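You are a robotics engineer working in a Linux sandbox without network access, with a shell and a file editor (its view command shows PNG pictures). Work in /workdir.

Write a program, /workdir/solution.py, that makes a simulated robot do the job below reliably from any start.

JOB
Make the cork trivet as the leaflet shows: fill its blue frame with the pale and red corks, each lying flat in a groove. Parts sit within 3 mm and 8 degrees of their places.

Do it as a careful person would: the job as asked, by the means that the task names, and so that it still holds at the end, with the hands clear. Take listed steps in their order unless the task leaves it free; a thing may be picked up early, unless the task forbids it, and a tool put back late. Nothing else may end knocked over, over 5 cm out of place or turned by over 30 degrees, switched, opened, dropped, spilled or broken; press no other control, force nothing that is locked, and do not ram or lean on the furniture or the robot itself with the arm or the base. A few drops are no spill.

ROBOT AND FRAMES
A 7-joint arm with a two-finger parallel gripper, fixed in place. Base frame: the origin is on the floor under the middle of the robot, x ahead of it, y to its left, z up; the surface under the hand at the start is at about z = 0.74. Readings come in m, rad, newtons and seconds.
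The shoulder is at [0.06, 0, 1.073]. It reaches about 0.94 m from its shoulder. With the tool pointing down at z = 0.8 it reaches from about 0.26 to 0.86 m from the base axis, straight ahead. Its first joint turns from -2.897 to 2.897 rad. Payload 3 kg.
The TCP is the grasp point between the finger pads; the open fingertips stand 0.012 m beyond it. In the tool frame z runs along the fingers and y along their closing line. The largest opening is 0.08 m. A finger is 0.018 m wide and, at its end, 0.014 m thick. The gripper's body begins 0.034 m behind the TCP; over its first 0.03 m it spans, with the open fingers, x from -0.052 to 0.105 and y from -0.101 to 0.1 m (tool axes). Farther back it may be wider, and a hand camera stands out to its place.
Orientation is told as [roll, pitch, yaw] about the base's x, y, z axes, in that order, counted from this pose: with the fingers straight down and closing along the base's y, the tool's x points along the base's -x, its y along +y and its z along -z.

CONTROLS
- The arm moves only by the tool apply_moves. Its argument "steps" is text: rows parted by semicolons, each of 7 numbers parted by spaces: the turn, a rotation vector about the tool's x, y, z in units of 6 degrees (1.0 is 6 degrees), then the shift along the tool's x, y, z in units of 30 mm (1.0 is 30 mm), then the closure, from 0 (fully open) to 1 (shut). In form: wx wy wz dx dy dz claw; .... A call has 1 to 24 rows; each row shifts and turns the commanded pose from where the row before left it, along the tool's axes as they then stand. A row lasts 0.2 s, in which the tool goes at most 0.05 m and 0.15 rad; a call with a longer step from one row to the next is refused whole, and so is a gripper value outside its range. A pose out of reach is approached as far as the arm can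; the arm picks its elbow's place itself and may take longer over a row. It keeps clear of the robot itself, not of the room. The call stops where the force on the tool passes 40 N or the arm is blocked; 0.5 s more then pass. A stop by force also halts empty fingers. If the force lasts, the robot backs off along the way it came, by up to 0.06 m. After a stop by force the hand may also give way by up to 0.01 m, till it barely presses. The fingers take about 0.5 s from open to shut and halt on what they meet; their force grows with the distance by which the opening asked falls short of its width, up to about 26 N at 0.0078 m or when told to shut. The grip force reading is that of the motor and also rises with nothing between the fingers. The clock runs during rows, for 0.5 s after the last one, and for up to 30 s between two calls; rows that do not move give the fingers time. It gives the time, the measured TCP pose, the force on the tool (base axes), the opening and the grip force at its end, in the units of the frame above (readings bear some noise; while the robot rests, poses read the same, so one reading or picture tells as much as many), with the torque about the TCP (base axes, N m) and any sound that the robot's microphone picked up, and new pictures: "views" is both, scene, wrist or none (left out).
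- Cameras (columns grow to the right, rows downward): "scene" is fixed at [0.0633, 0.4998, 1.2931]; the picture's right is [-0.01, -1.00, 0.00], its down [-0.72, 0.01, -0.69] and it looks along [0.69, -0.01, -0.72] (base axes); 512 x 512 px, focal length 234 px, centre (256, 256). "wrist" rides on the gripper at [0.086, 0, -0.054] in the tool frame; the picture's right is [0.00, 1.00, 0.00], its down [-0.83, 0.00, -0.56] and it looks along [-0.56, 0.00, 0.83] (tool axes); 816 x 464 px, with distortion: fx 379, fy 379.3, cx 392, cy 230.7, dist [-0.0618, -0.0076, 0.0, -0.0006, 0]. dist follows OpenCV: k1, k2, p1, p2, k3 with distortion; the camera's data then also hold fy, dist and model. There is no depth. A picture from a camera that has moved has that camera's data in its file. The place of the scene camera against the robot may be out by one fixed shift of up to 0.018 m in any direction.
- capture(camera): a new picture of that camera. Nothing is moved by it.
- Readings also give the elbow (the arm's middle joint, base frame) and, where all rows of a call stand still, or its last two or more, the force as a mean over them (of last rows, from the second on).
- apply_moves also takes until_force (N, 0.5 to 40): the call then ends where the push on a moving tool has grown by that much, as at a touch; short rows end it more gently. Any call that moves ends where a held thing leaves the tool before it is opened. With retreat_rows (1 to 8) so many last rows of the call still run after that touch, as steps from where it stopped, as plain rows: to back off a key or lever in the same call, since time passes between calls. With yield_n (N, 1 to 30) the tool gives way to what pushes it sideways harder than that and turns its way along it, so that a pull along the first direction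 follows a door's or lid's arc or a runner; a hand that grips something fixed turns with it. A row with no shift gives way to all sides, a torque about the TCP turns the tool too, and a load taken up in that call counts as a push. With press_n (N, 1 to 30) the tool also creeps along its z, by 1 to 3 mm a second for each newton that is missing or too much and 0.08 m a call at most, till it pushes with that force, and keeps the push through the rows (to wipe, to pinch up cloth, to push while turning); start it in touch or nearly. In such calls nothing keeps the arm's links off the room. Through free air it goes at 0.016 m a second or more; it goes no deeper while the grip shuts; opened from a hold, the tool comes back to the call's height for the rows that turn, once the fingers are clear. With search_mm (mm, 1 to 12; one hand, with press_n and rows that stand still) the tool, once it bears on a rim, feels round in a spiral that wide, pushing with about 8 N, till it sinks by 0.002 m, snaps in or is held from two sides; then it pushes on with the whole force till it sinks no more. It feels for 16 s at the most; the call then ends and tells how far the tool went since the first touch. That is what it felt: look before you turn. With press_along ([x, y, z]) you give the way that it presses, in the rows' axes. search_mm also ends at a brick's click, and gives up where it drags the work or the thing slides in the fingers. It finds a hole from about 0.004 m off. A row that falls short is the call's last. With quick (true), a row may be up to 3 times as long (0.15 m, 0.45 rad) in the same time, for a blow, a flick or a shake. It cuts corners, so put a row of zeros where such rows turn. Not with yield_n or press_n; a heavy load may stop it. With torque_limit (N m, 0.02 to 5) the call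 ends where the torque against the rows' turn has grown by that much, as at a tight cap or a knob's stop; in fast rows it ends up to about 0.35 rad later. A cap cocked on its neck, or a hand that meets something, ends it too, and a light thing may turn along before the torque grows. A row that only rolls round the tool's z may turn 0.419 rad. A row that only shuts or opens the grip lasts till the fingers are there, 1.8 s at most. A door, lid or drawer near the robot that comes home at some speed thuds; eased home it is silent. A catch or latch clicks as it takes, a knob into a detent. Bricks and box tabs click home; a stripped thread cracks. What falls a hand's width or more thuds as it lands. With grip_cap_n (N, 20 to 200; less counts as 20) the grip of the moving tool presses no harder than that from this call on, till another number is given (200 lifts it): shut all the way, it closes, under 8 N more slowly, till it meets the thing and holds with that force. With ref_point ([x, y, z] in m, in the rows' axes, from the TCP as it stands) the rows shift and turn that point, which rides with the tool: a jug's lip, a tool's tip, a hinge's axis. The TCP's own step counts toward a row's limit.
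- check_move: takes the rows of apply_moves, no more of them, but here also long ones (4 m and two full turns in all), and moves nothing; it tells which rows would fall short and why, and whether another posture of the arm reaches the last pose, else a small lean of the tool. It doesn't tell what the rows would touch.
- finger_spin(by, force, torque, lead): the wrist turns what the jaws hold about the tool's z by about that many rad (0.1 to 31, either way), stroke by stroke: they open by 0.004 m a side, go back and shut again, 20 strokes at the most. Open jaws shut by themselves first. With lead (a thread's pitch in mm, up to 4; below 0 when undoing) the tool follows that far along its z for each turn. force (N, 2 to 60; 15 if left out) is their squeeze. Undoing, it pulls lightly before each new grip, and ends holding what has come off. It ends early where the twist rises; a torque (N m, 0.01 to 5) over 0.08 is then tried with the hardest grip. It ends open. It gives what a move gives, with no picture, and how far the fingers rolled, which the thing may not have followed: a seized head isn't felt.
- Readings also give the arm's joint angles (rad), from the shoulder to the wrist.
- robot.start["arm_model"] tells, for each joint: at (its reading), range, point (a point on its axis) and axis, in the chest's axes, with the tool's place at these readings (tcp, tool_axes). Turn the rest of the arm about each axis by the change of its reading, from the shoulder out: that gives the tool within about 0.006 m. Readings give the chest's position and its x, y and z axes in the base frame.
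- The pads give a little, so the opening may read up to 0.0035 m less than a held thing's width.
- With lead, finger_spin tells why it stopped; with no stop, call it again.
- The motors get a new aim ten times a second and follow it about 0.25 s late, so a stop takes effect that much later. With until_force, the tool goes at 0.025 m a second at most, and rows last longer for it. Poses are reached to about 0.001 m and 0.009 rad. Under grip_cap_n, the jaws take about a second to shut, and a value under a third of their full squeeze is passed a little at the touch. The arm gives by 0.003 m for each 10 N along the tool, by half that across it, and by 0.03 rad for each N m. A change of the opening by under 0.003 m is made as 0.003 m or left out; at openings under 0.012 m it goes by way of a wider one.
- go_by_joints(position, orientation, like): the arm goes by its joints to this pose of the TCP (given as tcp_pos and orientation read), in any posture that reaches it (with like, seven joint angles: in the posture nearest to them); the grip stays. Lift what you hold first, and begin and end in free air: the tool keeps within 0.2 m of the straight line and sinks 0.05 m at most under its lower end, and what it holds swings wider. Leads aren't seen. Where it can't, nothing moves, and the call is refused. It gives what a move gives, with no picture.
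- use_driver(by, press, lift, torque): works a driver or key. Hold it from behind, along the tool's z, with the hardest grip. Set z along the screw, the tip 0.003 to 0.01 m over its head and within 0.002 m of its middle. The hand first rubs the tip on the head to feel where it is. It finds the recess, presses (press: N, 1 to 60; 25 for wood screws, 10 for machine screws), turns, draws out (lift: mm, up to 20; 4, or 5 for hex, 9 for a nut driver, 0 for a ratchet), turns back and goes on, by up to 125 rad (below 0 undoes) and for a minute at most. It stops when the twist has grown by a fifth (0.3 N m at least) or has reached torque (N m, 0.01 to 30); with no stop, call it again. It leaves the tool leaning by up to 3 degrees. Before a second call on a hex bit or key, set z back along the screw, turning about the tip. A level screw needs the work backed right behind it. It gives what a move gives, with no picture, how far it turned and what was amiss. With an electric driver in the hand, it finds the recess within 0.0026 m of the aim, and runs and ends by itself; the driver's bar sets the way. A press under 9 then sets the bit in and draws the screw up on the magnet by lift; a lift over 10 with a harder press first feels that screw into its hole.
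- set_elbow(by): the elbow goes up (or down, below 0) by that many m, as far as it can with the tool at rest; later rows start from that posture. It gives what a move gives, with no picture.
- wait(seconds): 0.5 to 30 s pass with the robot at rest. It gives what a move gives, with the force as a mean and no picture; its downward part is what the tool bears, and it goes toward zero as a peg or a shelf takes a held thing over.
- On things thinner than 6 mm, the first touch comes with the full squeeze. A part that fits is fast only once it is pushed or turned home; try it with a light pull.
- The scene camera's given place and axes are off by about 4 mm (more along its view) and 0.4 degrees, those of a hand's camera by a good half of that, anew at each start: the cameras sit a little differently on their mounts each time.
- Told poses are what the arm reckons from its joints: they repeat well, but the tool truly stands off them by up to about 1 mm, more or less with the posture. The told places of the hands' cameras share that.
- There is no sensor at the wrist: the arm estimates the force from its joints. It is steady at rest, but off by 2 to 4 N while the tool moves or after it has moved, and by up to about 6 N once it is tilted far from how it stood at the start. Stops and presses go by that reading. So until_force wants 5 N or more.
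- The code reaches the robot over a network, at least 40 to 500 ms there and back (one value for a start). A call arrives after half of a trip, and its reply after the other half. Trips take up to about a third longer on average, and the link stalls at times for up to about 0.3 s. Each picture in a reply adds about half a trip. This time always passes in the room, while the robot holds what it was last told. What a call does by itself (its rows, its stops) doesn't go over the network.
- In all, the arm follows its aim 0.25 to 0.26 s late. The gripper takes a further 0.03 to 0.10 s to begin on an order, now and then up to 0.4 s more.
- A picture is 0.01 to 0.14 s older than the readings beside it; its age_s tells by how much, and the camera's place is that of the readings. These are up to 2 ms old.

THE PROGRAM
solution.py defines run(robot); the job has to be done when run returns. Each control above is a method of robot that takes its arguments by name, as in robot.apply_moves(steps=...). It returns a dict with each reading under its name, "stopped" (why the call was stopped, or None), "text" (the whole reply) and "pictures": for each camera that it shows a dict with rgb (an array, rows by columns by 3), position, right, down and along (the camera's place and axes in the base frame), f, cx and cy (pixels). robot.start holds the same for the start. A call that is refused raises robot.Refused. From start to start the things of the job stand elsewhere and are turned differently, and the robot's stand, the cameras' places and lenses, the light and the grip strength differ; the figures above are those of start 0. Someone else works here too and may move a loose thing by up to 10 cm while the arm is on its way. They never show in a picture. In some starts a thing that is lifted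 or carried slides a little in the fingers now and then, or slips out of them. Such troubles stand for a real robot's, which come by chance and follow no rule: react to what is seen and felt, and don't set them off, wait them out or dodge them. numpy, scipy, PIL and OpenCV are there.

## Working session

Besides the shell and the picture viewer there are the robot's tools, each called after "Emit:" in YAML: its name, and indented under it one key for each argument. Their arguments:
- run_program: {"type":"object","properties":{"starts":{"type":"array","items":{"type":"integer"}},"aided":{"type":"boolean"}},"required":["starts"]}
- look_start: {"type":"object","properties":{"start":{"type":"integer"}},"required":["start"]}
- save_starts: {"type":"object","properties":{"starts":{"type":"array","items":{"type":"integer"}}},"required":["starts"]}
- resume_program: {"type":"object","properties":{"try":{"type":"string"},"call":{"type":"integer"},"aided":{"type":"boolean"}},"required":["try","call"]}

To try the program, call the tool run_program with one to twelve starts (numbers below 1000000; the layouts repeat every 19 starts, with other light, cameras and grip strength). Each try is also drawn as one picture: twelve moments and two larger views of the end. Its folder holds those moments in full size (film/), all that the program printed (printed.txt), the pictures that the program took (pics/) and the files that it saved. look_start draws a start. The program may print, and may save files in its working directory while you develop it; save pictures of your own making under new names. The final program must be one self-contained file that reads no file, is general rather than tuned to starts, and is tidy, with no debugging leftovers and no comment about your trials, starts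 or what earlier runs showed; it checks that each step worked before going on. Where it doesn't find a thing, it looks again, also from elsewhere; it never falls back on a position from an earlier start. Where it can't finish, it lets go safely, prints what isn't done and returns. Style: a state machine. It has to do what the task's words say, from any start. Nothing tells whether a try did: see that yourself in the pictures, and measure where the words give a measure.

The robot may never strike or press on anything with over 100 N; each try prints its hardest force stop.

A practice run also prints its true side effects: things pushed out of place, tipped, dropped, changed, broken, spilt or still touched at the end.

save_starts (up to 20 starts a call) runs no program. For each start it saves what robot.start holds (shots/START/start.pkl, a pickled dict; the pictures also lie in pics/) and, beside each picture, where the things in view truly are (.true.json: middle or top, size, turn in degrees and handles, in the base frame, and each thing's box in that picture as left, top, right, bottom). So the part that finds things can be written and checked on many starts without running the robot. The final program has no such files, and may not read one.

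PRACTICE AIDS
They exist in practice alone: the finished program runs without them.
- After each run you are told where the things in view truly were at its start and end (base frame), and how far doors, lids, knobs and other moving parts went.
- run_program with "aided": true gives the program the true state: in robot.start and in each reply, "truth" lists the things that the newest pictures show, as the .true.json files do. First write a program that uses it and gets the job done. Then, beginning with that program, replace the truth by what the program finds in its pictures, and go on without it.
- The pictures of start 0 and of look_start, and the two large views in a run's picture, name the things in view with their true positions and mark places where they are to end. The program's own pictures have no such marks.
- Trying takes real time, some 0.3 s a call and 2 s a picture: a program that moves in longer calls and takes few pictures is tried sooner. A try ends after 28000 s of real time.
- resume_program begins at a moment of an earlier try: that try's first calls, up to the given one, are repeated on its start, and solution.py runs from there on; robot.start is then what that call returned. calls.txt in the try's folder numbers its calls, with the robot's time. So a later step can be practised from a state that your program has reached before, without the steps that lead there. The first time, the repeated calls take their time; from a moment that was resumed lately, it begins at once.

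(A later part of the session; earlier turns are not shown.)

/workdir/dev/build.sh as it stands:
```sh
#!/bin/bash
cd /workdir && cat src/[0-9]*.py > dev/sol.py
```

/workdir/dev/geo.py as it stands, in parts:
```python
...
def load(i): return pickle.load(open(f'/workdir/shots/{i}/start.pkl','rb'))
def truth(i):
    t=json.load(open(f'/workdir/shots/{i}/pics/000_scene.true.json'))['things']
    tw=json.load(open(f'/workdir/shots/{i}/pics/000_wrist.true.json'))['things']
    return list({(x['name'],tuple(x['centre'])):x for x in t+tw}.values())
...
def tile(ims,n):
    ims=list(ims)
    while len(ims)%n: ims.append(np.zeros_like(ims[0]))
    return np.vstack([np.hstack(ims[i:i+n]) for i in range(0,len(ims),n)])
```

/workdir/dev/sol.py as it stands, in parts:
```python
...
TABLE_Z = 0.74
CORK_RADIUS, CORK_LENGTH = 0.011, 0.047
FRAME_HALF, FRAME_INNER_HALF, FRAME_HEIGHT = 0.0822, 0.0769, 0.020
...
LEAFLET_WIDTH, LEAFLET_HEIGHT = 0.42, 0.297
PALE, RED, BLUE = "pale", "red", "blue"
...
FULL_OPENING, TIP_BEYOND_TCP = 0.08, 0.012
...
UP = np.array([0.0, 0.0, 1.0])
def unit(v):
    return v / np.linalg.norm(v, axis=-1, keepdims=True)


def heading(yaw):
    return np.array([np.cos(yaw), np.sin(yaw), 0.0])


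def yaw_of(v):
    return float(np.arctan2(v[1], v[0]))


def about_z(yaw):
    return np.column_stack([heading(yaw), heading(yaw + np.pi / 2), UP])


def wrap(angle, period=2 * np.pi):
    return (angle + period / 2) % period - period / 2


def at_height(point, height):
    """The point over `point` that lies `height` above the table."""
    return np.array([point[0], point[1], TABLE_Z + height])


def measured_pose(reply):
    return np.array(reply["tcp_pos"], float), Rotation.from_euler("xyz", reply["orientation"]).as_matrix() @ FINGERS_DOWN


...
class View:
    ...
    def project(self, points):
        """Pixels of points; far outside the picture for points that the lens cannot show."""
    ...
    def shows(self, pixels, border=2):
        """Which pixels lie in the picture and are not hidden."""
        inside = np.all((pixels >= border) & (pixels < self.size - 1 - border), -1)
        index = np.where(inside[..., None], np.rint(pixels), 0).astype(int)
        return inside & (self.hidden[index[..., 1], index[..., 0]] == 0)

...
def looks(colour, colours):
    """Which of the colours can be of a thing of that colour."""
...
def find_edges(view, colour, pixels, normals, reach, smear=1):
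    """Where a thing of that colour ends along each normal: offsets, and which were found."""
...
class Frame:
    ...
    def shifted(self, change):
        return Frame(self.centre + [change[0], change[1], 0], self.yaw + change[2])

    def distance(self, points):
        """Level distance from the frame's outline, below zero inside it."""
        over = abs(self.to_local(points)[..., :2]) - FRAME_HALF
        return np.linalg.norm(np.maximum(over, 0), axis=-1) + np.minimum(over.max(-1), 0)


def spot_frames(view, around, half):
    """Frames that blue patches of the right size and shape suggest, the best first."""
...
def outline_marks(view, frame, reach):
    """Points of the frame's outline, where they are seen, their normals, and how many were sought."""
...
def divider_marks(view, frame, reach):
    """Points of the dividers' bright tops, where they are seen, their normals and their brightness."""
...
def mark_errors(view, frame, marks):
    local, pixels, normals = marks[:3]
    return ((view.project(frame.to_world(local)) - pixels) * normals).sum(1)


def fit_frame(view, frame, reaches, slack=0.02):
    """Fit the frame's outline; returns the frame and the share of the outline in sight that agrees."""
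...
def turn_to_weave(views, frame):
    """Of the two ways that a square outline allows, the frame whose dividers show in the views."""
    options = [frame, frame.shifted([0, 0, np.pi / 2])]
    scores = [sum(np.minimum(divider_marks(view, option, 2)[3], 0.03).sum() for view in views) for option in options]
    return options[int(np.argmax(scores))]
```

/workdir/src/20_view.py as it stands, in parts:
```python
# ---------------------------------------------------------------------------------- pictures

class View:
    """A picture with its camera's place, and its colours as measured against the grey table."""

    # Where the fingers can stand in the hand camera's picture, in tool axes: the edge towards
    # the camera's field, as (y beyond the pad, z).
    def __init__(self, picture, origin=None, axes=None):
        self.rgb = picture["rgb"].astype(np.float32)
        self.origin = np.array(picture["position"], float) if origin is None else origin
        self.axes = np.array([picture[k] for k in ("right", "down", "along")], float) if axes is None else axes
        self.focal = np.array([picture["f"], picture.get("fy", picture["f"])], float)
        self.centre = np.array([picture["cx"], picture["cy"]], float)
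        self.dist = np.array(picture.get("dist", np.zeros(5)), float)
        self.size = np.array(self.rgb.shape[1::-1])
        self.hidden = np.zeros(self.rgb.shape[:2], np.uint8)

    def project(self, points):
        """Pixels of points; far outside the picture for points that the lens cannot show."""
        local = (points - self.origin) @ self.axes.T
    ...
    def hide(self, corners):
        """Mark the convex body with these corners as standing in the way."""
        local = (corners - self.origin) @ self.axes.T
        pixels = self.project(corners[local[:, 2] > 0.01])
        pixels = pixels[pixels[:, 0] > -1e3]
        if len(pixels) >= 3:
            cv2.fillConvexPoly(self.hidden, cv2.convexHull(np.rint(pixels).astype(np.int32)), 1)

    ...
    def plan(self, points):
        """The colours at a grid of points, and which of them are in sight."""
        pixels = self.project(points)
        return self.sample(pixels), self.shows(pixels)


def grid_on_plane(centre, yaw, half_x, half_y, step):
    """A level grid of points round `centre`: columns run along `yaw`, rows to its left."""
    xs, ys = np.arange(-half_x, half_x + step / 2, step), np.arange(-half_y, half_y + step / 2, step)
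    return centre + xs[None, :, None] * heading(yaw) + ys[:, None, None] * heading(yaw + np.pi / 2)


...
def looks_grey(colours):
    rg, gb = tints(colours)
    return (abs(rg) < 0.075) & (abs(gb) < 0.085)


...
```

```bash
cd /workdir && python3 - <<'EOF'
import re
s=open('src/20_view.py').read()
s=s.replace('''    # Where the fingers can stand in the hand camera's picture, in tool axes: the edge towards
    # the camera's field, as (y beyond the pad, z).
    def __init__(self, picture, origin=None, axes=None):
        self.rgb = picture["rgb"].astype(np.float32)
        self.origin = np.array(picture["position"], float) if origin is None else origin
        self.axes = np.array([picture[k] for k in ("right", "down", "along")], float) if axes is None else axes
''','''    def __init__(self, picture, white=1.0):
        self.rgb = (picture["rgb"] / np.asarray(white)).astype(np.float32)
        self.origin = np.array(picture["position"], float)
        self.axes = np.array([picture[k] for k in ("right", "down", "along")], float)
''')
open('src/20_view.py','w').write(s)
EOF
cat > src/35_camera.py <<'EOF'
# --------------------------------------------------------------------------- the hand camera

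def box_corners(low, high):
    return np.array(list(itertools.product(*zip(low, high))))


def finger_boxes(gap):
    """Fingertips and finger shanks as (low, high) corners in tool axes."""
    boxes = []
    for side in (-1, 1):
        for half_width, inner, outer, low, high in ((0.009, 0.0, 0.0145, -0.006, TIP_BEYOND_TCP),
                                                    (0.0105, 0.004, 0.020, -0.018, -0.006),
                                                    (0.0105, 0.004, 0.027, -0.036, -0.018)):
            near, far = sorted((side * (gap / 2 + inner), side * (gap / 2 + outer)))
            boxes.append(((-half_width, near, low), (half_width, far, high)))
    return boxes


class HandCamera:
    """The hand camera's true mount and colour cast, measured on the frame and the table."""

    def __init__(self, reply):
        told = View(reply["pictures"]["wrist"])
        tcp, axes = measured_pose(reply)
        self.offset = (told.origin - tcp) @ axes
        self.axes = Rotation.from_matrix(told.axes @ axes).as_matrix()
        self.correction = np.zeros(6)
        self.white = np.ones(3)

    def place(self, view, reply, correction):
        tcp, axes = measured_pose(reply)
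        view.origin = tcp + axes @ (self.offset + correction[:3])
        view.axes = Rotation.from_rotvec(correction[3:]).as_matrix() @ self.axes @ axes.T
        return view

    def view(self, reply):
        view = self.place(View(reply["pictures"]["wrist"], self.white), reply, self.correction)
        tcp, axes = measured_pose(reply)
        for low, high in finger_boxes(reply["finger_gap"]):
            view.hide(box_corners(np.subtract(low, 0.001), np.add(high, 0.001)) @ axes.T + tcp)
        return view

    def balance(self, reply, frame):
        """Take the table round the frame for neutral grey."""
        view = self.view(reply)
        grid = grid_on_plane(frame.centre, frame.yaw, 0.13, 0.13, 0.003)
        colours, in_sight = view.plan(grid)
        colours = colours[in_sight & (frame.distance(grid) > 0.012)] * self.white
        shares = colours / np.maximum(colours.mean(1, keepdims=True), 1)
        keep = np.ones(len(shares), bool)
        for width in (0.15, 0.08, 0.04):
            white = np.median(shares[keep], 0)
            keep = abs(shares - white).max(1) < width
        self.white = white

    def calibrate(self, replies, frame):
        """Fit the mount and the empty frame to views from several sides.

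        Returns the frame and the worst view's median error in pixels.
        """
        views = [self.view(reply) for reply in replies]
        for stage, reach in enumerate((16, 6, 3, 2)):
            if stage == 2:
                frame = turn_to_weave(views, frame)
            marks = [outline_marks(view, frame, reach)[:3] for view in views]
            if stage >= 2:
                marks = [[np.concatenate(pair) for pair in zip(found, divider_marks(view, frame, reach))]
                         for view, found in zip(views, marks)]

            def view_errors(values):
                return [mark_errors(self.place(view, reply, values[:6]), frame.shifted(values[6:]), found)
                        for view, reply, found in zip(views, replies, marks)]

            def errors(values):
                return np.concatenate([*view_errors(values), values[:3] / 0.003, values[3:6] / 0.006])

            values = least_squares(errors, [*self.correction, 0, 0, 0], loss="soft_l1" if stage < 2 else "cauchy",
                                   f_scale=0.7, x_scale=0.001).x
            worst = max(np.median(abs(e)) if len(e) > 60 else np.inf for e in view_errors(values))
            self.correction, frame = values[:6], frame.shifted(values[6:])
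        return frame, worst


EOF
cat > src/40_room.py <<'EOF'
# ------------------------------------------------------------------ the leaflet and the table

@dataclass
class Leaflet:
    """The leaning sheet behind the frame: middle of its foot, the level way into it, and its lean."""
    foot: np.ndarray
    yaw: float
    lean: float

    def axes(self):
        """Columns: along the foot to the left, up the sheet, and into it."""
        back = heading(self.yaw)
        return np.column_stack([heading(self.yaw + np.pi / 2), UP * np.cos(self.lean) + back * np.sin(self.lean),
                                back * np.cos(self.lean) - UP * np.sin(self.lean)])

    def points(self, left, up):
        return self.foot + left[None, :, None] * self.axes()[:, 0] + up[:, None, None] * self.axes()[:, 1]

    def solid(self):
        """Points on the sheet and down the sides of the stand behind it."""
        sheet = self.points(np.linspace(-0.5, 0.5, 43) * LEAFLET_WIDTH, np.linspace(0, LEAFLET_HEIGHT, 31))
        sides = sheet[:, [0, -1]].reshape(-1, 3)
        stand = [at_height(p, h) for p in sides for h in np.arange(0, p[2] - TABLE_Z, 0.02)]
        return np.concatenate([sheet.reshape(-1, 3), stand])

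    def hide_in(self, view):
        left, up = np.linspace(-0.5, 0.5, 9) * (LEAFLET_WIDTH + 0.006), np.linspace(0.004, LEAFLET_HEIGHT + 0.01, 7)
        sheet = self.points(left, up)
        for row, column in itertools.product(range(len(up) - 1), range(len(left) - 1)):
            view.hide(sheet[row:row + 2, column:column + 2].reshape(-1, 3))


def matched_points(first, second):
    """Places of the marks that two views share."""
    found = []
    for view in (first, second):
        grey = view.rgb.mean(2)
        grey = np.clip(grey * 220 / np.percentile(grey, 98), 0, 255).astype(np.uint8)
        found.append(cv2.SIFT_create(contrastThreshold=0.02).detectAndCompute(grey, 1 - view.hidden))
    if min(len(marks) for marks, _ in found) < 10:
        return np.zeros((0, 3))
    pairs = [a for a, b in cv2.BFMatcher().knnMatch(found[0][1], found[1][1], k=2) if a.distance < 0.8 * b.distance]
    if not pairs:
        return np.zeros((0, 3))
    rays = first.rays([found[0][0][pair.queryIdx].pt for pair in pairs])
    others = second.rays([found[1][0][pair.trainIdx].pt for pair in pairs])
    base, across = second.origin - first.origin, np.cross(rays, others)
    sine = np.maximum(np.linalg.norm(across, axis=1), 1e-6)
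    depth = (np.cross(base, others) * across).sum(1) / sine ** 2
    good = (abs(across @ base) / sine < 0.003) & (sine > 0.12) & (depth > 0.1) & (depth < 0.8)
    return (first.origin + rays * depth[:, None])[good]


def find_leaflet(views, frame):
    """The sheet's plane from its print as seen from several places, then its side edges; or None."""
    points = np.concatenate([matched_points(a, b) for a, b in itertools.combinations(views, 2)])
    points = points[(points[:, 2] > TABLE_Z + 0.025) & (frame.distance(points) < 0.35)]
    if len(points) < 25:
        return None
    triples = points[np.random.default_rng(0).integers(len(points), size=(600, 3))]
    normals = unit(np.cross(triples[:, 1] - triples[:, 0], triples[:, 2] - triples[:, 0]) + 1e-12)
    near = abs(points @ normals.T - (triples[:, 0] * normals).sum(1)) < 0.004
    on_sheet = near[:, np.argmax(near.sum(0) * (abs(normals[:, 2]) < 0.7))]
    for _ in range(4):
        middle = points[on_sheet].mean(0)
        normal = np.linalg.svd(points[on_sheet] - middle, full_matrices=False)[2][2]
        on_sheet = abs((points - middle) @ normal) < 0.004
        if on_sheet.sum() < 20:
            return None
    normal *= np.sign(normal @ (middle - frame.centre))
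    back = heading(yaw_of(normal))
    leaflet = Leaflet(frame.centre + back * ((middle - frame.centre) @ normal) / (back @ normal),
                      yaw_of(normal), float(np.arcsin(-normal[2])))

    step, band = 0.002, 3
    left = np.arange(-0.36, 0.36, step)
    edge, count = np.zeros(len(left)), np.zeros(len(left))
    for view in views:
        colours, in_sight = view.plan(leaflet.points(left, np.arange(0.008, 0.09, 0.004)))
        logs = np.log(cv2.blur(colours, (band, 1)).mean(2) + 4)
        seen = np.roll(in_sight, band, 1) & np.roll(in_sight, -band, 1)
        edge += (np.clip(np.roll(logs, -band + 1, 1) - np.roll(logs, band - 1, 1), -0.3, 0.3) * seen).sum(0)
        count += seen.sum(0)
    edge /= np.maximum(count, 20)
    width = round(LEAFLET_WIDTH / step)
    contrast = gaussian_filter1d(edge[:-width] - edge[width:], 1)
    if contrast.max() < 0.12:
        return None
    return replace(leaflet, foot=leaflet.foot + leaflet.axes()[:, 0] * (left[np.argmax(contrast)] + LEAFLET_WIDTH / 2))


@dataclass
class Table:
    """The table top as a rectangle: a point on it, the way to the wall, and its extents from that point."""
    origin: np.ndarray
    yaw: float
    low: np.ndarray
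    high: np.ndarray

    def to_local(self, points):
        """Coordinates towards the wall and to the left."""
        return ((points - self.origin) @ about_z(self.yaw))[..., :2]

    def to_world(self, back, left, height=0.0):
        return self.origin + about_z(self.yaw) @ [back, left, height]

    def inside(self, points):
        """Distance to the nearest edge, below zero off the table."""
        local = self.to_local(points)
        return np.minimum(local - self.low, self.high - local).min(-1)


def find_table(views, frame, leaflet):
    """The rectangle of grey that the frame stands on, or None."""
    step = 0.004
    grid = grid_on_plane(frame.centre, leaflet.yaw, 0.4, 0.75, step)
    votes = np.zeros(grid.shape[:2])
    for view in views:
        colours, in_sight = view.plan(grid)
        votes += np.where(looks_grey(cv2.blur(colours, (3, 3))), 1.0, -1.0) * in_sight / np.linalg.norm(grid - view.origin, axis=2) ** 2
    votes = np.sign(votes)
    votes[frame.distance(grid) < 0.01] = 1

    def best_span(coordinate, weights):
        """The stretch of a coordinate through zero in which grey outweighs the rest the most."""
        edges = np.arange(-0.9, 0.9, step)
        totals = np.concatenate([[0], np.cumsum(np.histogram(coordinate, edges, weights=weights)[0])])
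        half = len(edges) // 2
        low, high = np.argmin(totals[:half]), half + np.argmax(totals[half:])
        return totals[high] - totals[low], edges[low], edges[high]

    options = []
    for yaw in leaflet.yaw + np.radians(np.arange(-15, 15.1, 0.5)):
        local = (grid - frame.centre) @ about_z(yaw)
        near = abs(local[..., 1]) < 0.42
        options.append((*best_span(local[near, 0], votes[near]), yaw))
    _, front, wall, yaw = max(options)
    local = (grid - frame.centre) @ about_z(yaw)
    strip = (local[..., 0] > front) & (local[..., 0] < wall)
    _, right, left = best_span(local[strip, 1], votes[strip] - 0.2)
    if wall - front < 2 * FRAME_HALF + 0.05 or left - right < LEAFLET_WIDTH:
        return None
    return Table(frame.centre, yaw, np.array([front, right]), np.array([wall, left]))


EOF
dev/build.sh && cat > dev/t_survey.py <<'EOF'
import sys,glob,time; sys.path.insert(0,'/workdir/dev')
from geo import *
import sol as S
out={};ims=[]
for st in range(10):
    L=pickle.load(open(f'/workdir/runs/006_start{st}/log.pkl','rb'))
    t0=time.time()
    cam=S.HandCamera(L[0])
    fr=[t for t in truth(st) if 'frame' in t['name']][0];c=np.array(fr['centre'])
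    f=S.spot_frames(cam.view(L[1]),c,0.3)[0][1]
    cam.balance(L[1],f)
    f,sh=S.fit_frame(cam.view(L[1]),f,(14,5))
    lf0=S.find_leaflet([cam.view(r) for r in L[1:3]],f)
    f,w=cam.calibrate([L[i] for i in (1,2,4,5,6)],f)
    t1=time.time()
    lf=S.find_leaflet([cam.view(L[i]) for i in (1,2,3,5,7)],f)
    V=[cam.view(r) for r in L[1:]]
    for v in V: lf.hide_in(v)
    tb=S.find_table(V,f,lf)
    d=lambda l:None if l is None else (tuple((tb.to_local(l.foot)*1e3).round().astype(int).tolist()),round(float(np.degrees(l.yaw-tb.yaw)),1),round(float(np.degrees(l.lean)),1))
    print(st,cam.white.round(2),round(sh,2),round(w,2),(cam.correction[:3]*1e3).round(1),np.degrees(cam.correction[3:]).round(1),((f.centre-c)[:2]*1e3).round(1),round(np.degrees(S.wrap(f.yaw-np.radians(fr['yaw']),np.pi)),1),'|',d(lf0),d(lf),'|',round(np.degrees(tb.yaw),1),tb.low.round(3),tb.high.round(3),round(np.degrees(S.wrap(f.yaw-tb.yaw,np.pi))),round(t1-t0,1),round(time.time()-t1,1))
    out[st]=(cam,f,lf,tb)
    g=S.grid_on_plane(f.centre+S.heading(tb.yaw)*.05,tb.yaw-np.pi/2,0.7,0.25,0.002)[::-1]
    acc=0;ws=1e-9
    for v in V:
        col,ok=v.plan(g);wt=ok/np.linalg.norm(g-v.origin,axis=2)**8;acc=acc+col*wt[...,None];ws=ws+wt
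    im=(acc/ws[...,None]*1.4).clip(0,255).astype('uint8')[...,::-1].copy()
    im[abs(tb.inside(g))<.0012]=(0,255,0)
    ims.append(im)
cv2.imwrite('/workdir/my/a.png',tile(ims,2))
pickle.dump(out,open('/workdir/dev/survey.pkl','wb'))
EOF
python3 dev/t_survey.py
```

```text
0 [1.03 1.01 0.96] 1.0 0.26 [-2.6 -0.4 -0.7] [-0.  -0.3  0.2] [-0.2 -0.5] -0.5 | ((127, 4), 2.5, 15.4) ((132, 5), 3.0, 15.1) | 44.7 [-0.136 -0.484] [0.264 0.512] 80 0.5 2.5
1 [1.06 1.01 0.93] 1.0 0.31 [ 1.5  1.3 -3.6] [ 0.1 -0.4 -0.2] [-1.  -0.4] 0.4 | ((108, 65), -0.8, 15.0) ((108, 69), -0.5, 15.0) | 45.3 [-0.168 -0.484] [0.228 0.508] -89 0.5 3.2
2 [1.08 1.   0.92] 1.0 0.23 [2.9 1.  1.1] [-0.1 -0.3 -0. ] [0.2 0.1] -0.2 | ((141, -125), 1.2, 15.2) ((140, -120), 1.5, 15.0) | 44.9 [-0.116 -0.516] [0.28 0.48] 10 0.6 2.8
3 [1.03 1.01 0.96] 1.0 0.31 [0.  1.9 2.3] [ 0.2 -0.   0. ] [-0.  0.] 0.1 | ((135, 24), 0.8, 14.9) ((136, 24), 1.5, 15.9) | 45.4 [-0.136 -0.5  ] [0.264 0.5  ] -78 0.6 3.0
4 [1.09 1.02 0.9 ] 1.0 0.39 [-1.1 -1.7 -0.9] [-0.  -0.2  0.4] [ 0.7 -0.5] -0.1 | ((112, -26), -3.4, 14.7) ((113, -27), -2.5, 15.2) | 45.4 [-0.148 -0.512] [0.248 0.488] -88 0.5 2.6
5 [1.05 1.   0.95] 1.0 0.39 [ 1.7  1.6 -4.5] [0.  0.2 0.6] [-0.6 -0.3] -0.2 | ((131, 1), 1.2, 14.5) ((130, 1), 1.5, 15.1) | 45.0 [-0.144 -0.484] [0.252 0.52 ] -17 0.5 3.0
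6 [0.97 1.01 1.01] 1.0 0.33 [ 2.1  0.7 -2.7] [ 0.2 -0.1  0.4] [-0.2 -0.7] 0.3 | ((127, -28), -0.7, 15.0) ((125, -27), 0.5, 15.0) | 44.6 [-0.144 -0.484] [0.252 0.512] 8 0.5 2.4
7 [1.03 1.   0.97] 1.0 0.3 [ 0.7  0.1 -1.8] [ 0.1 -0.3  0.4] [ 0.  -0.6] 0.6 | ((133, 6), -0.4, 15.5) ((136, 9), 0.5, 15.1) | 44.9 [-0.132 -0.492] [0.268 0.512] -89 0.5 2.2
8 [1.03 1.02 0.95] 1.0 0.28 [ 2.2 -0.5 -1.3] [ 0.1 -0.3  0.1] [ 0.3 -0.2] -0.5 | ((120, 19), -0.7, 15.2) ((119, 20), 0.0, 15.3) | 44.7 [-0.156 -0.508] [0.24  0.484] 75 0.5 3.0
9 [1.03 1.01 0.96] 1.0 0.41 [ 2.2 -0.5 -4.2] [ 0.1 -0.2 -0.1] [-0.1  0.2] -0.3 | ((145, -22), 1.1, 16.0) ((144, -22), 1.5, 15.1) | 44.9 [-0.132 -0.492] [0.264 0.512] 76 0.5 2.6
```

View /workdir/my/a.png

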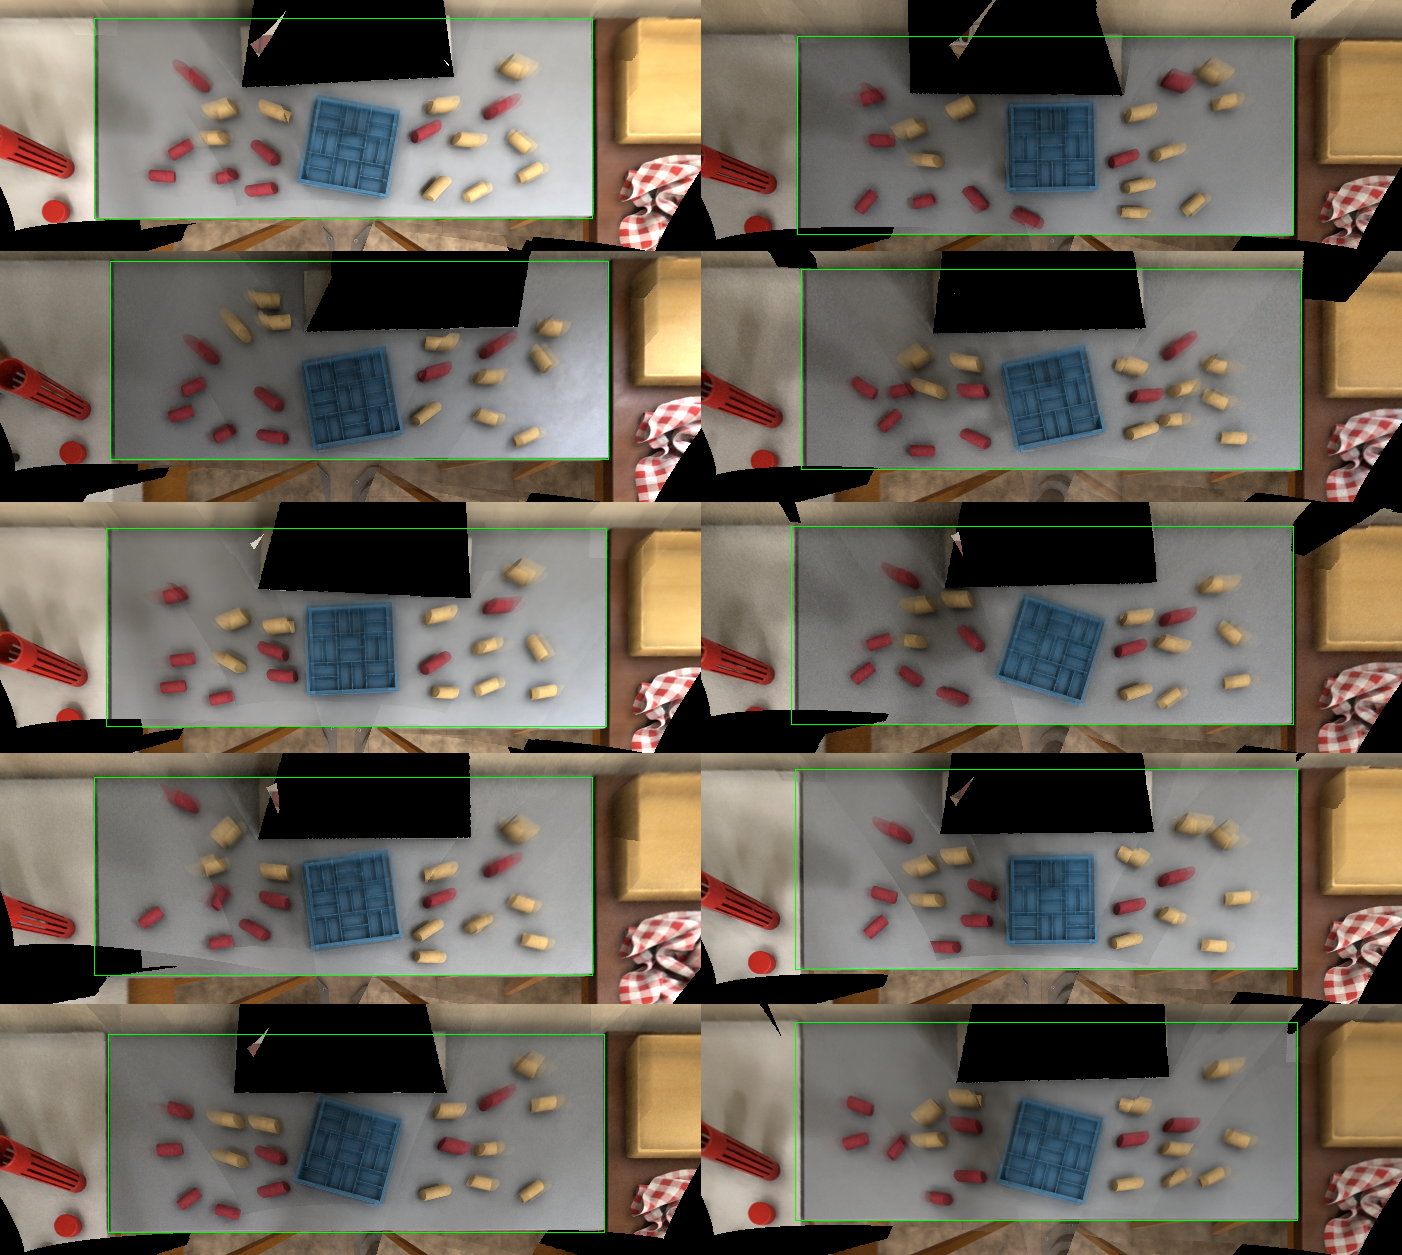

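```bash
cd /workdir && cat > src/50_corks.py <<'EOF'
# ---------------------------------------------------------------------------------- the corks

@dataclass(eq=False)
class Cork:
    colour: str
    centre: np.ndarray
    axis: np.ndarray

    def height(self):
        return self.centre[2] - TABLE_Z

    def slope(self):
        return float(np.arcsin(min(abs(self.axis[2]), 1.0)))

    def carried(self, turn, shift):
        return Cork(self.colour, turn @ self.centre + shift, turn @ self.axis)

    def rim_points(self, first, along, angles):
        """Points on the mantle; `first` is the direction of angle zero."""
        second = np.cross(self.axis, first)
        return (self.centre + along[:, None] * self.axis
                + CORK_RADIUS * (np.cos(angles)[:, None] * first + np.sin(angles)[:, None] * second))

    def surface(self, rings=9, spokes=12):
        first = unit(np.cross(self.axis, UP if self.slope() < 1.2 else heading(0.0)))
        along, angles = np.meshgrid(np.linspace(-0.5, 0.5, rings) * CORK_LENGTH, np.arange(spokes) * 2 * np.pi / spokes)
        return self.rim_points(first, along.ravel(), angles.ravel())

    def silhouette(self, eye, count=12):
        """Points of the outline as seen from `eye`, and the outline's direction at each."""
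        lengthwise = (eye - self.centre) @ self.axis
        sideways = eye - self.centre - lengthwise * self.axis + 1e-9
        grazing = np.arccos(min(CORK_RADIUS / np.linalg.norm(sideways), 0.99))
        spread = np.linspace(-0.9, 0.9, count)
        along, angles = [spread * CORK_LENGTH / 2] * 2, [np.full(count, grazing), np.full(count, -grazing)]
        for end in (-1, 1):
            face_shows = end * lengthwise > CORK_LENGTH / 2
            along.append(np.full(count, end * CORK_LENGTH / 2))
            angles.append(np.pi + spread * (np.pi - grazing) * 0.9 if face_shows else spread * grazing * 0.9)
        along, angles = np.concatenate(along), np.concatenate(angles)
        points = self.rim_points(unit(sideways), along, angles)
        directions = np.cross(self.axis, points - self.centre) / CORK_RADIUS
        directions[:2 * count] = self.axis
        return points, directions


def lying_cork(colour, point, yaw, base=0.0):
    return Cork(colour, at_height(point, base + CORK_RADIUS), heading(yaw))


def cork_outline(view, cork, count=12):
    points, directions = cork.silhouette(view.origin, count)
    pixels = view.project(points)
    normals = unit((view.project(points + 0.0005 * directions) - pixels)[:, ::-1] * [-1, 1] + 1e-9)
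    outward = ((pixels - view.project(cork.centre)) * normals).sum(1)
    return points, pixels, normals * np.where(outward < 0, -1, 1)[:, None]


def fit_cork(view, cork, shifts, turns, reaches=(6, 4, 2, 2), above=-np.inf):
    """Fit a cork's outline, as far as it lies higher than `above` over the table.

    Rows of `shifts` and `turns` are the ways in which it is free, each as long as is likely.
    Returns the cork, the share of its outline in sight that agrees, and the share in sight.
    """
    shifts, turns = np.reshape(shifts, (-1, 3)), np.reshape(turns, (-1, 3))
    guess, amounts = cork, np.zeros(len(shifts) + len(turns))
    for reach in (*reaches, None):
        points, pixels, normals = cork_outline(view, cork)
        in_sight = view.shows(pixels, 4) & (points[:, 2] > TABLE_Z + above)
        offsets, good = find_edges(view, cork.colour, pixels, normals, reach or 2)
        good &= in_sight
        if reach is None or good.sum() < 6:
            return cork, float((good & (abs(offsets) < 1.5)).sum() / max(in_sight.sum(), 12)), float(in_sight.mean())
        motions = [np.broadcast_to(s, points.shape) for s in shifts] + [np.cross(t, points - cork.centre) for t in turns]
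        slopes = np.column_stack([((view.project(points + 0.01 * m) - pixels) * normals).sum(1) / 0.01 for m in motions])[good]
        change = np.zeros_like(amounts)
        for scale in (reach, reach / 2, reach / 3, reach / 3):
            weighted = slopes.T / (1 + ((offsets[good] - slopes @ change) / scale) ** 2)
            change = np.linalg.solve(weighted @ slopes + np.eye(len(amounts)), weighted @ offsets[good] - amounts)
        amounts = amounts + change
        cork = Cork(guess.colour, guess.centre + amounts[:len(shifts)] @ shifts,
                    Rotation.from_rotvec(amounts[len(shifts):] @ turns).apply(guess.axis))


LEVEL_SHIFTS = np.array([[0.01, 0, 0], [0, 0.01, 0]])


def cork_pixels(view, cork):
    """The part of the picture that a cork covers."""
    cover = np.zeros(view.hidden.shape, np.uint8)
    pixels = view.project(cork.surface(2, 24))
    if pixels.min() > -1e3:
        cv2.fillConvexPoly(cover, cv2.convexHull(np.rint(pixels * 8).astype(np.int32)), 1, shift=3)
    return cover.astype(bool)


def colour_mask(view, colour):
    return looks(colour, cv2.GaussianBlur(view.rgb, (0, 0), 0.8)) & (view.hidden == 0)


def mask_at(mask, pixels):
    index = np.clip(np.rint(pixels), 0, np.array(mask.shape[::-1]) - 1).astype(int)
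    return mask[index[..., 1], index[..., 0]]


def best_cover(view, coloured, unexplained, centres, shapes):
    """Of the corks `shapes`, each tried at all `centres`, those that best explain a coloured patch."""
    options = []
    for shape in shapes:
        rim = shape.silhouette(view.origin, 6)[0] - shape.centre
        margin = 0.002 * unit(rim)
        places = centres[:, None] + UP * (shape.centre[2] - centres[0, 2])
        inner, outer = view.project(places + np.concatenate([rim - margin, rim / 2])), view.project(places + rim + margin)
        fill = np.where(view.shows(inner), 1.5 * mask_at(coloured, inner) + 0.5 * mask_at(unexplained, inner) - 1, 0.2)
        clear = view.shows(outer) & ~mask_at(unexplained, outer)
        score = fill.mean(1) + 0.6 * clear.mean(1)
        options.append((score.max(), replace(shape, centre=places[np.argmax(score), 0])))
    return [cork for _, cork in sorted(options, key=lambda option: -option[0])]


def find_corks(view, allowed, colours=(PALE, RED)):
    """Corks that lie or stand on the table where `allowed(points)` holds, each with a measure of its fit."""
    rows, columns = np.mgrid[0:view.size[1]:2, 0:view.size[0]:2]
    found = []
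    for colour in colours:
        coloured = colour_mask(view, colour)
        spots = np.column_stack([columns[coloured[::2, ::2]], rows[coloured[::2, ::2]]])
        if not len(spots):
            continue
        rays = view.rays(spots)
        places = view.origin + rays * ((TABLE_Z + CORK_RADIUS - view.origin[2]) / np.minimum(rays[:, 2], -0.05))[:, None]
        keep = allowed(places) & (rays[:, 2] < -0.3)
        spots, places = spots[keep], places[keep]
        _, first = np.unique(np.rint(places[:, :2] / 0.003), axis=0, return_index=True)
        spots, places = spots[first], places[first]
        patches = mask_at(cv2.connectedComponents(coloured.astype(np.uint8))[1], spots)
        unexplained = coloured.copy()
        for patch in np.unique(patches):
            left = patches == patch
            while left.sum() > 35:
                centres = places[left][::1 + left.sum() // 500]
                middle = centres.mean(0)
                shapes = [lying_cork(colour, middle, yaw) for yaw in np.radians(np.arange(0, 180, 15))]
                shapes.append(Cork(colour, at_height(middle, CORK_LENGTH / 2), UP))
                fits = [fit_cork(view, guess, LEVEL_SHIFTS, UP * 0.3)
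                        for guess in best_cover(view, coloured, unexplained, centres, shapes)[:2]]
                cork, agrees, in_sight = max(fits, key=lambda fit: fit[1])
                cover = cork_pixels(view, cork)
                seen = cover & (view.hidden == 0)
                if agrees < 0.55 or in_sight < 0.5 or coloured[seen].mean() < 0.8 or unexplained[seen].mean() < 0.5:
                    break
                found.append((cork, agrees * in_sight))
                unexplained &= cv2.dilate(cover.astype(np.uint8), np.ones((5, 5), np.uint8)) == 0
                left &= mask_at(unexplained, spots)
    return found


EOF
dev/build.sh && cat > dev/t_corks.py <<'EOF'
import sys,glob,time; sys.path.insert(0,'/workdir/dev')
from geo import *
import sol as S
D=pickle.load(open('/workdir/dev/survey.pkl','rb'));ims=[];ALL={}
for st in range(10):
    L=pickle.load(open(f'/workdir/runs/006_start{st}/log.pkl','rb'))
    cam,f,lf,tb=D[st];T=[t for t in truth(st) if 'cork' in t['name']]
    allc=[];o=[]
    for i,r in enumerate(L[1:]):
        v=cam.view(r);lf.hide_in(v);t0=time.time()
        F=S.find_corks(v,lambda p:tb.inside(p)>0);dt=time.time()-t0
        E=[]
        for c,q in F:
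            t=min(T,key=lambda t:np.linalg.norm(c.centre-t['centre']));e=np.linalg.norm(c.centre-t['centre'])
            if e<.02: E.append((e*1e3,abs(np.degrees(S.wrap(S.yaw_of(c.axis)-np.radians(t['yaw']+90),np.pi))),q))
            allc.append((q/np.linalg.norm(c.centre-v.origin),c))
        E=np.array(E);o.append(f"{len(F)}:{E[:,0].max():.1f}/{E[:,1].max():.0f}/{E[:,2].min():.2f}")
        if st in(2,9,7) and i in(2,6):
            im=(v.rgb*1.3).clip(0,255).astype('uint8')[...,::-1].copy()
            for c,q in F:
                for p in S.cork_outline(v,c)[1]: cv2.circle(im,tuple(np.rint(p).astype(int)),1,(0,255,0),-1)
            ims.append(im[::-1,::-1])
    M=[]
    for q,c in sorted(allc,key=lambda a:-a[0]):
        if all(np.linalg.norm(c.centre-m.centre)>.018 for m in M): M.append(c)
    ALL[st]=M
    print(st,' '.join(o),sum(c.colour=='pale' for c in M),sum(c.colour=='red' for c in M),round(dt,2))
cv2.imwrite('/workdir/my/a.png',tile(ims,2))
pickle.dump(ALL,open('/workdir/dev/corks.pkl','wb'))
EOF
python3 dev/t_corks.py
```

```text
0 18:2.4/9/0.73 15:3.3/8/0.75 11:2.6/2/0.79 7:2.5/4/0.71 12:4.4/9/0.62 7:3.3/8/0.69 11:2.9/9/0.75 10 8 0.34
1 18:1.7/9/0.75 14:2.5/9/0.54 12:3.3/3/0.52 9:2.9/3/0.67 10:2.9/10/0.65 7:2.4/9/0.79 12:3.0/9/0.62 10 8 0.33
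2 18:3.5/10/0.77 17:3.2/9/0.48 14:2.5/10/0.56 8:3.4/3/0.65 9:3.0/10/0.58 8:2.5/11/0.50 11:2.6/10/0.83 10 8 0.38
3 15:2.7/9/0.75 14:3.6/9/0.54 12:4.3/4/0.56 8:3.3/4/0.77 10:2.7/9/0.60 6:3.4/10/0.75 10:3.5/10/0.73 10 8 0.35
4 18:15.9/23/0.65 16:4.4/10/0.69 13:5.3/2/0.60 6:5.7/3/0.62 10:4.3/10/0.65 6:3.1/10/0.71 10:3.7/10/0.85 10 8 0.29
5 17:2.5/9/0.50 13:17.6/90/0.73 11:3.3/2/0.81 7:1.7/4/0.62 12:2.6/10/0.52 5:3.2/9/0.67 11:3.6/10/0.60 10 9 0.38
6 18:16.6/19/0.71 16:2.7/8/0.75 12:4.4/5/0.52 8:3.4/4/0.73 13:4.8/9/0.54 7:6.4/7/0.52 11:4.1/9/0.73 10 8 0.41
7 18:2.6/10/0.75 15:4.9/9/0.52 12:2.2/4/0.75 8:4.2/3/0.79 14:3.0/9/0.50 7:2.4/10/0.77 10:2.5/10/0.75 10 8 0.35
8 18:1.8/9/0.75 13:1.9/9/0.75 12:4.4/2/0.52 7:4.2/3/0.75 10:2.8/9/0.56 7:3.6/9/0.75 10:1.0/9/0.71 10 8 0.28
9 17:2.8/9/0.37 14:17.4/18/0.75 13:5.2/3/0.62 8:2.8/2/0.58 12:2.8/8/0.65 7:3.6/9/0.71 11:2.8/9/0.73 10 8 0.31
```

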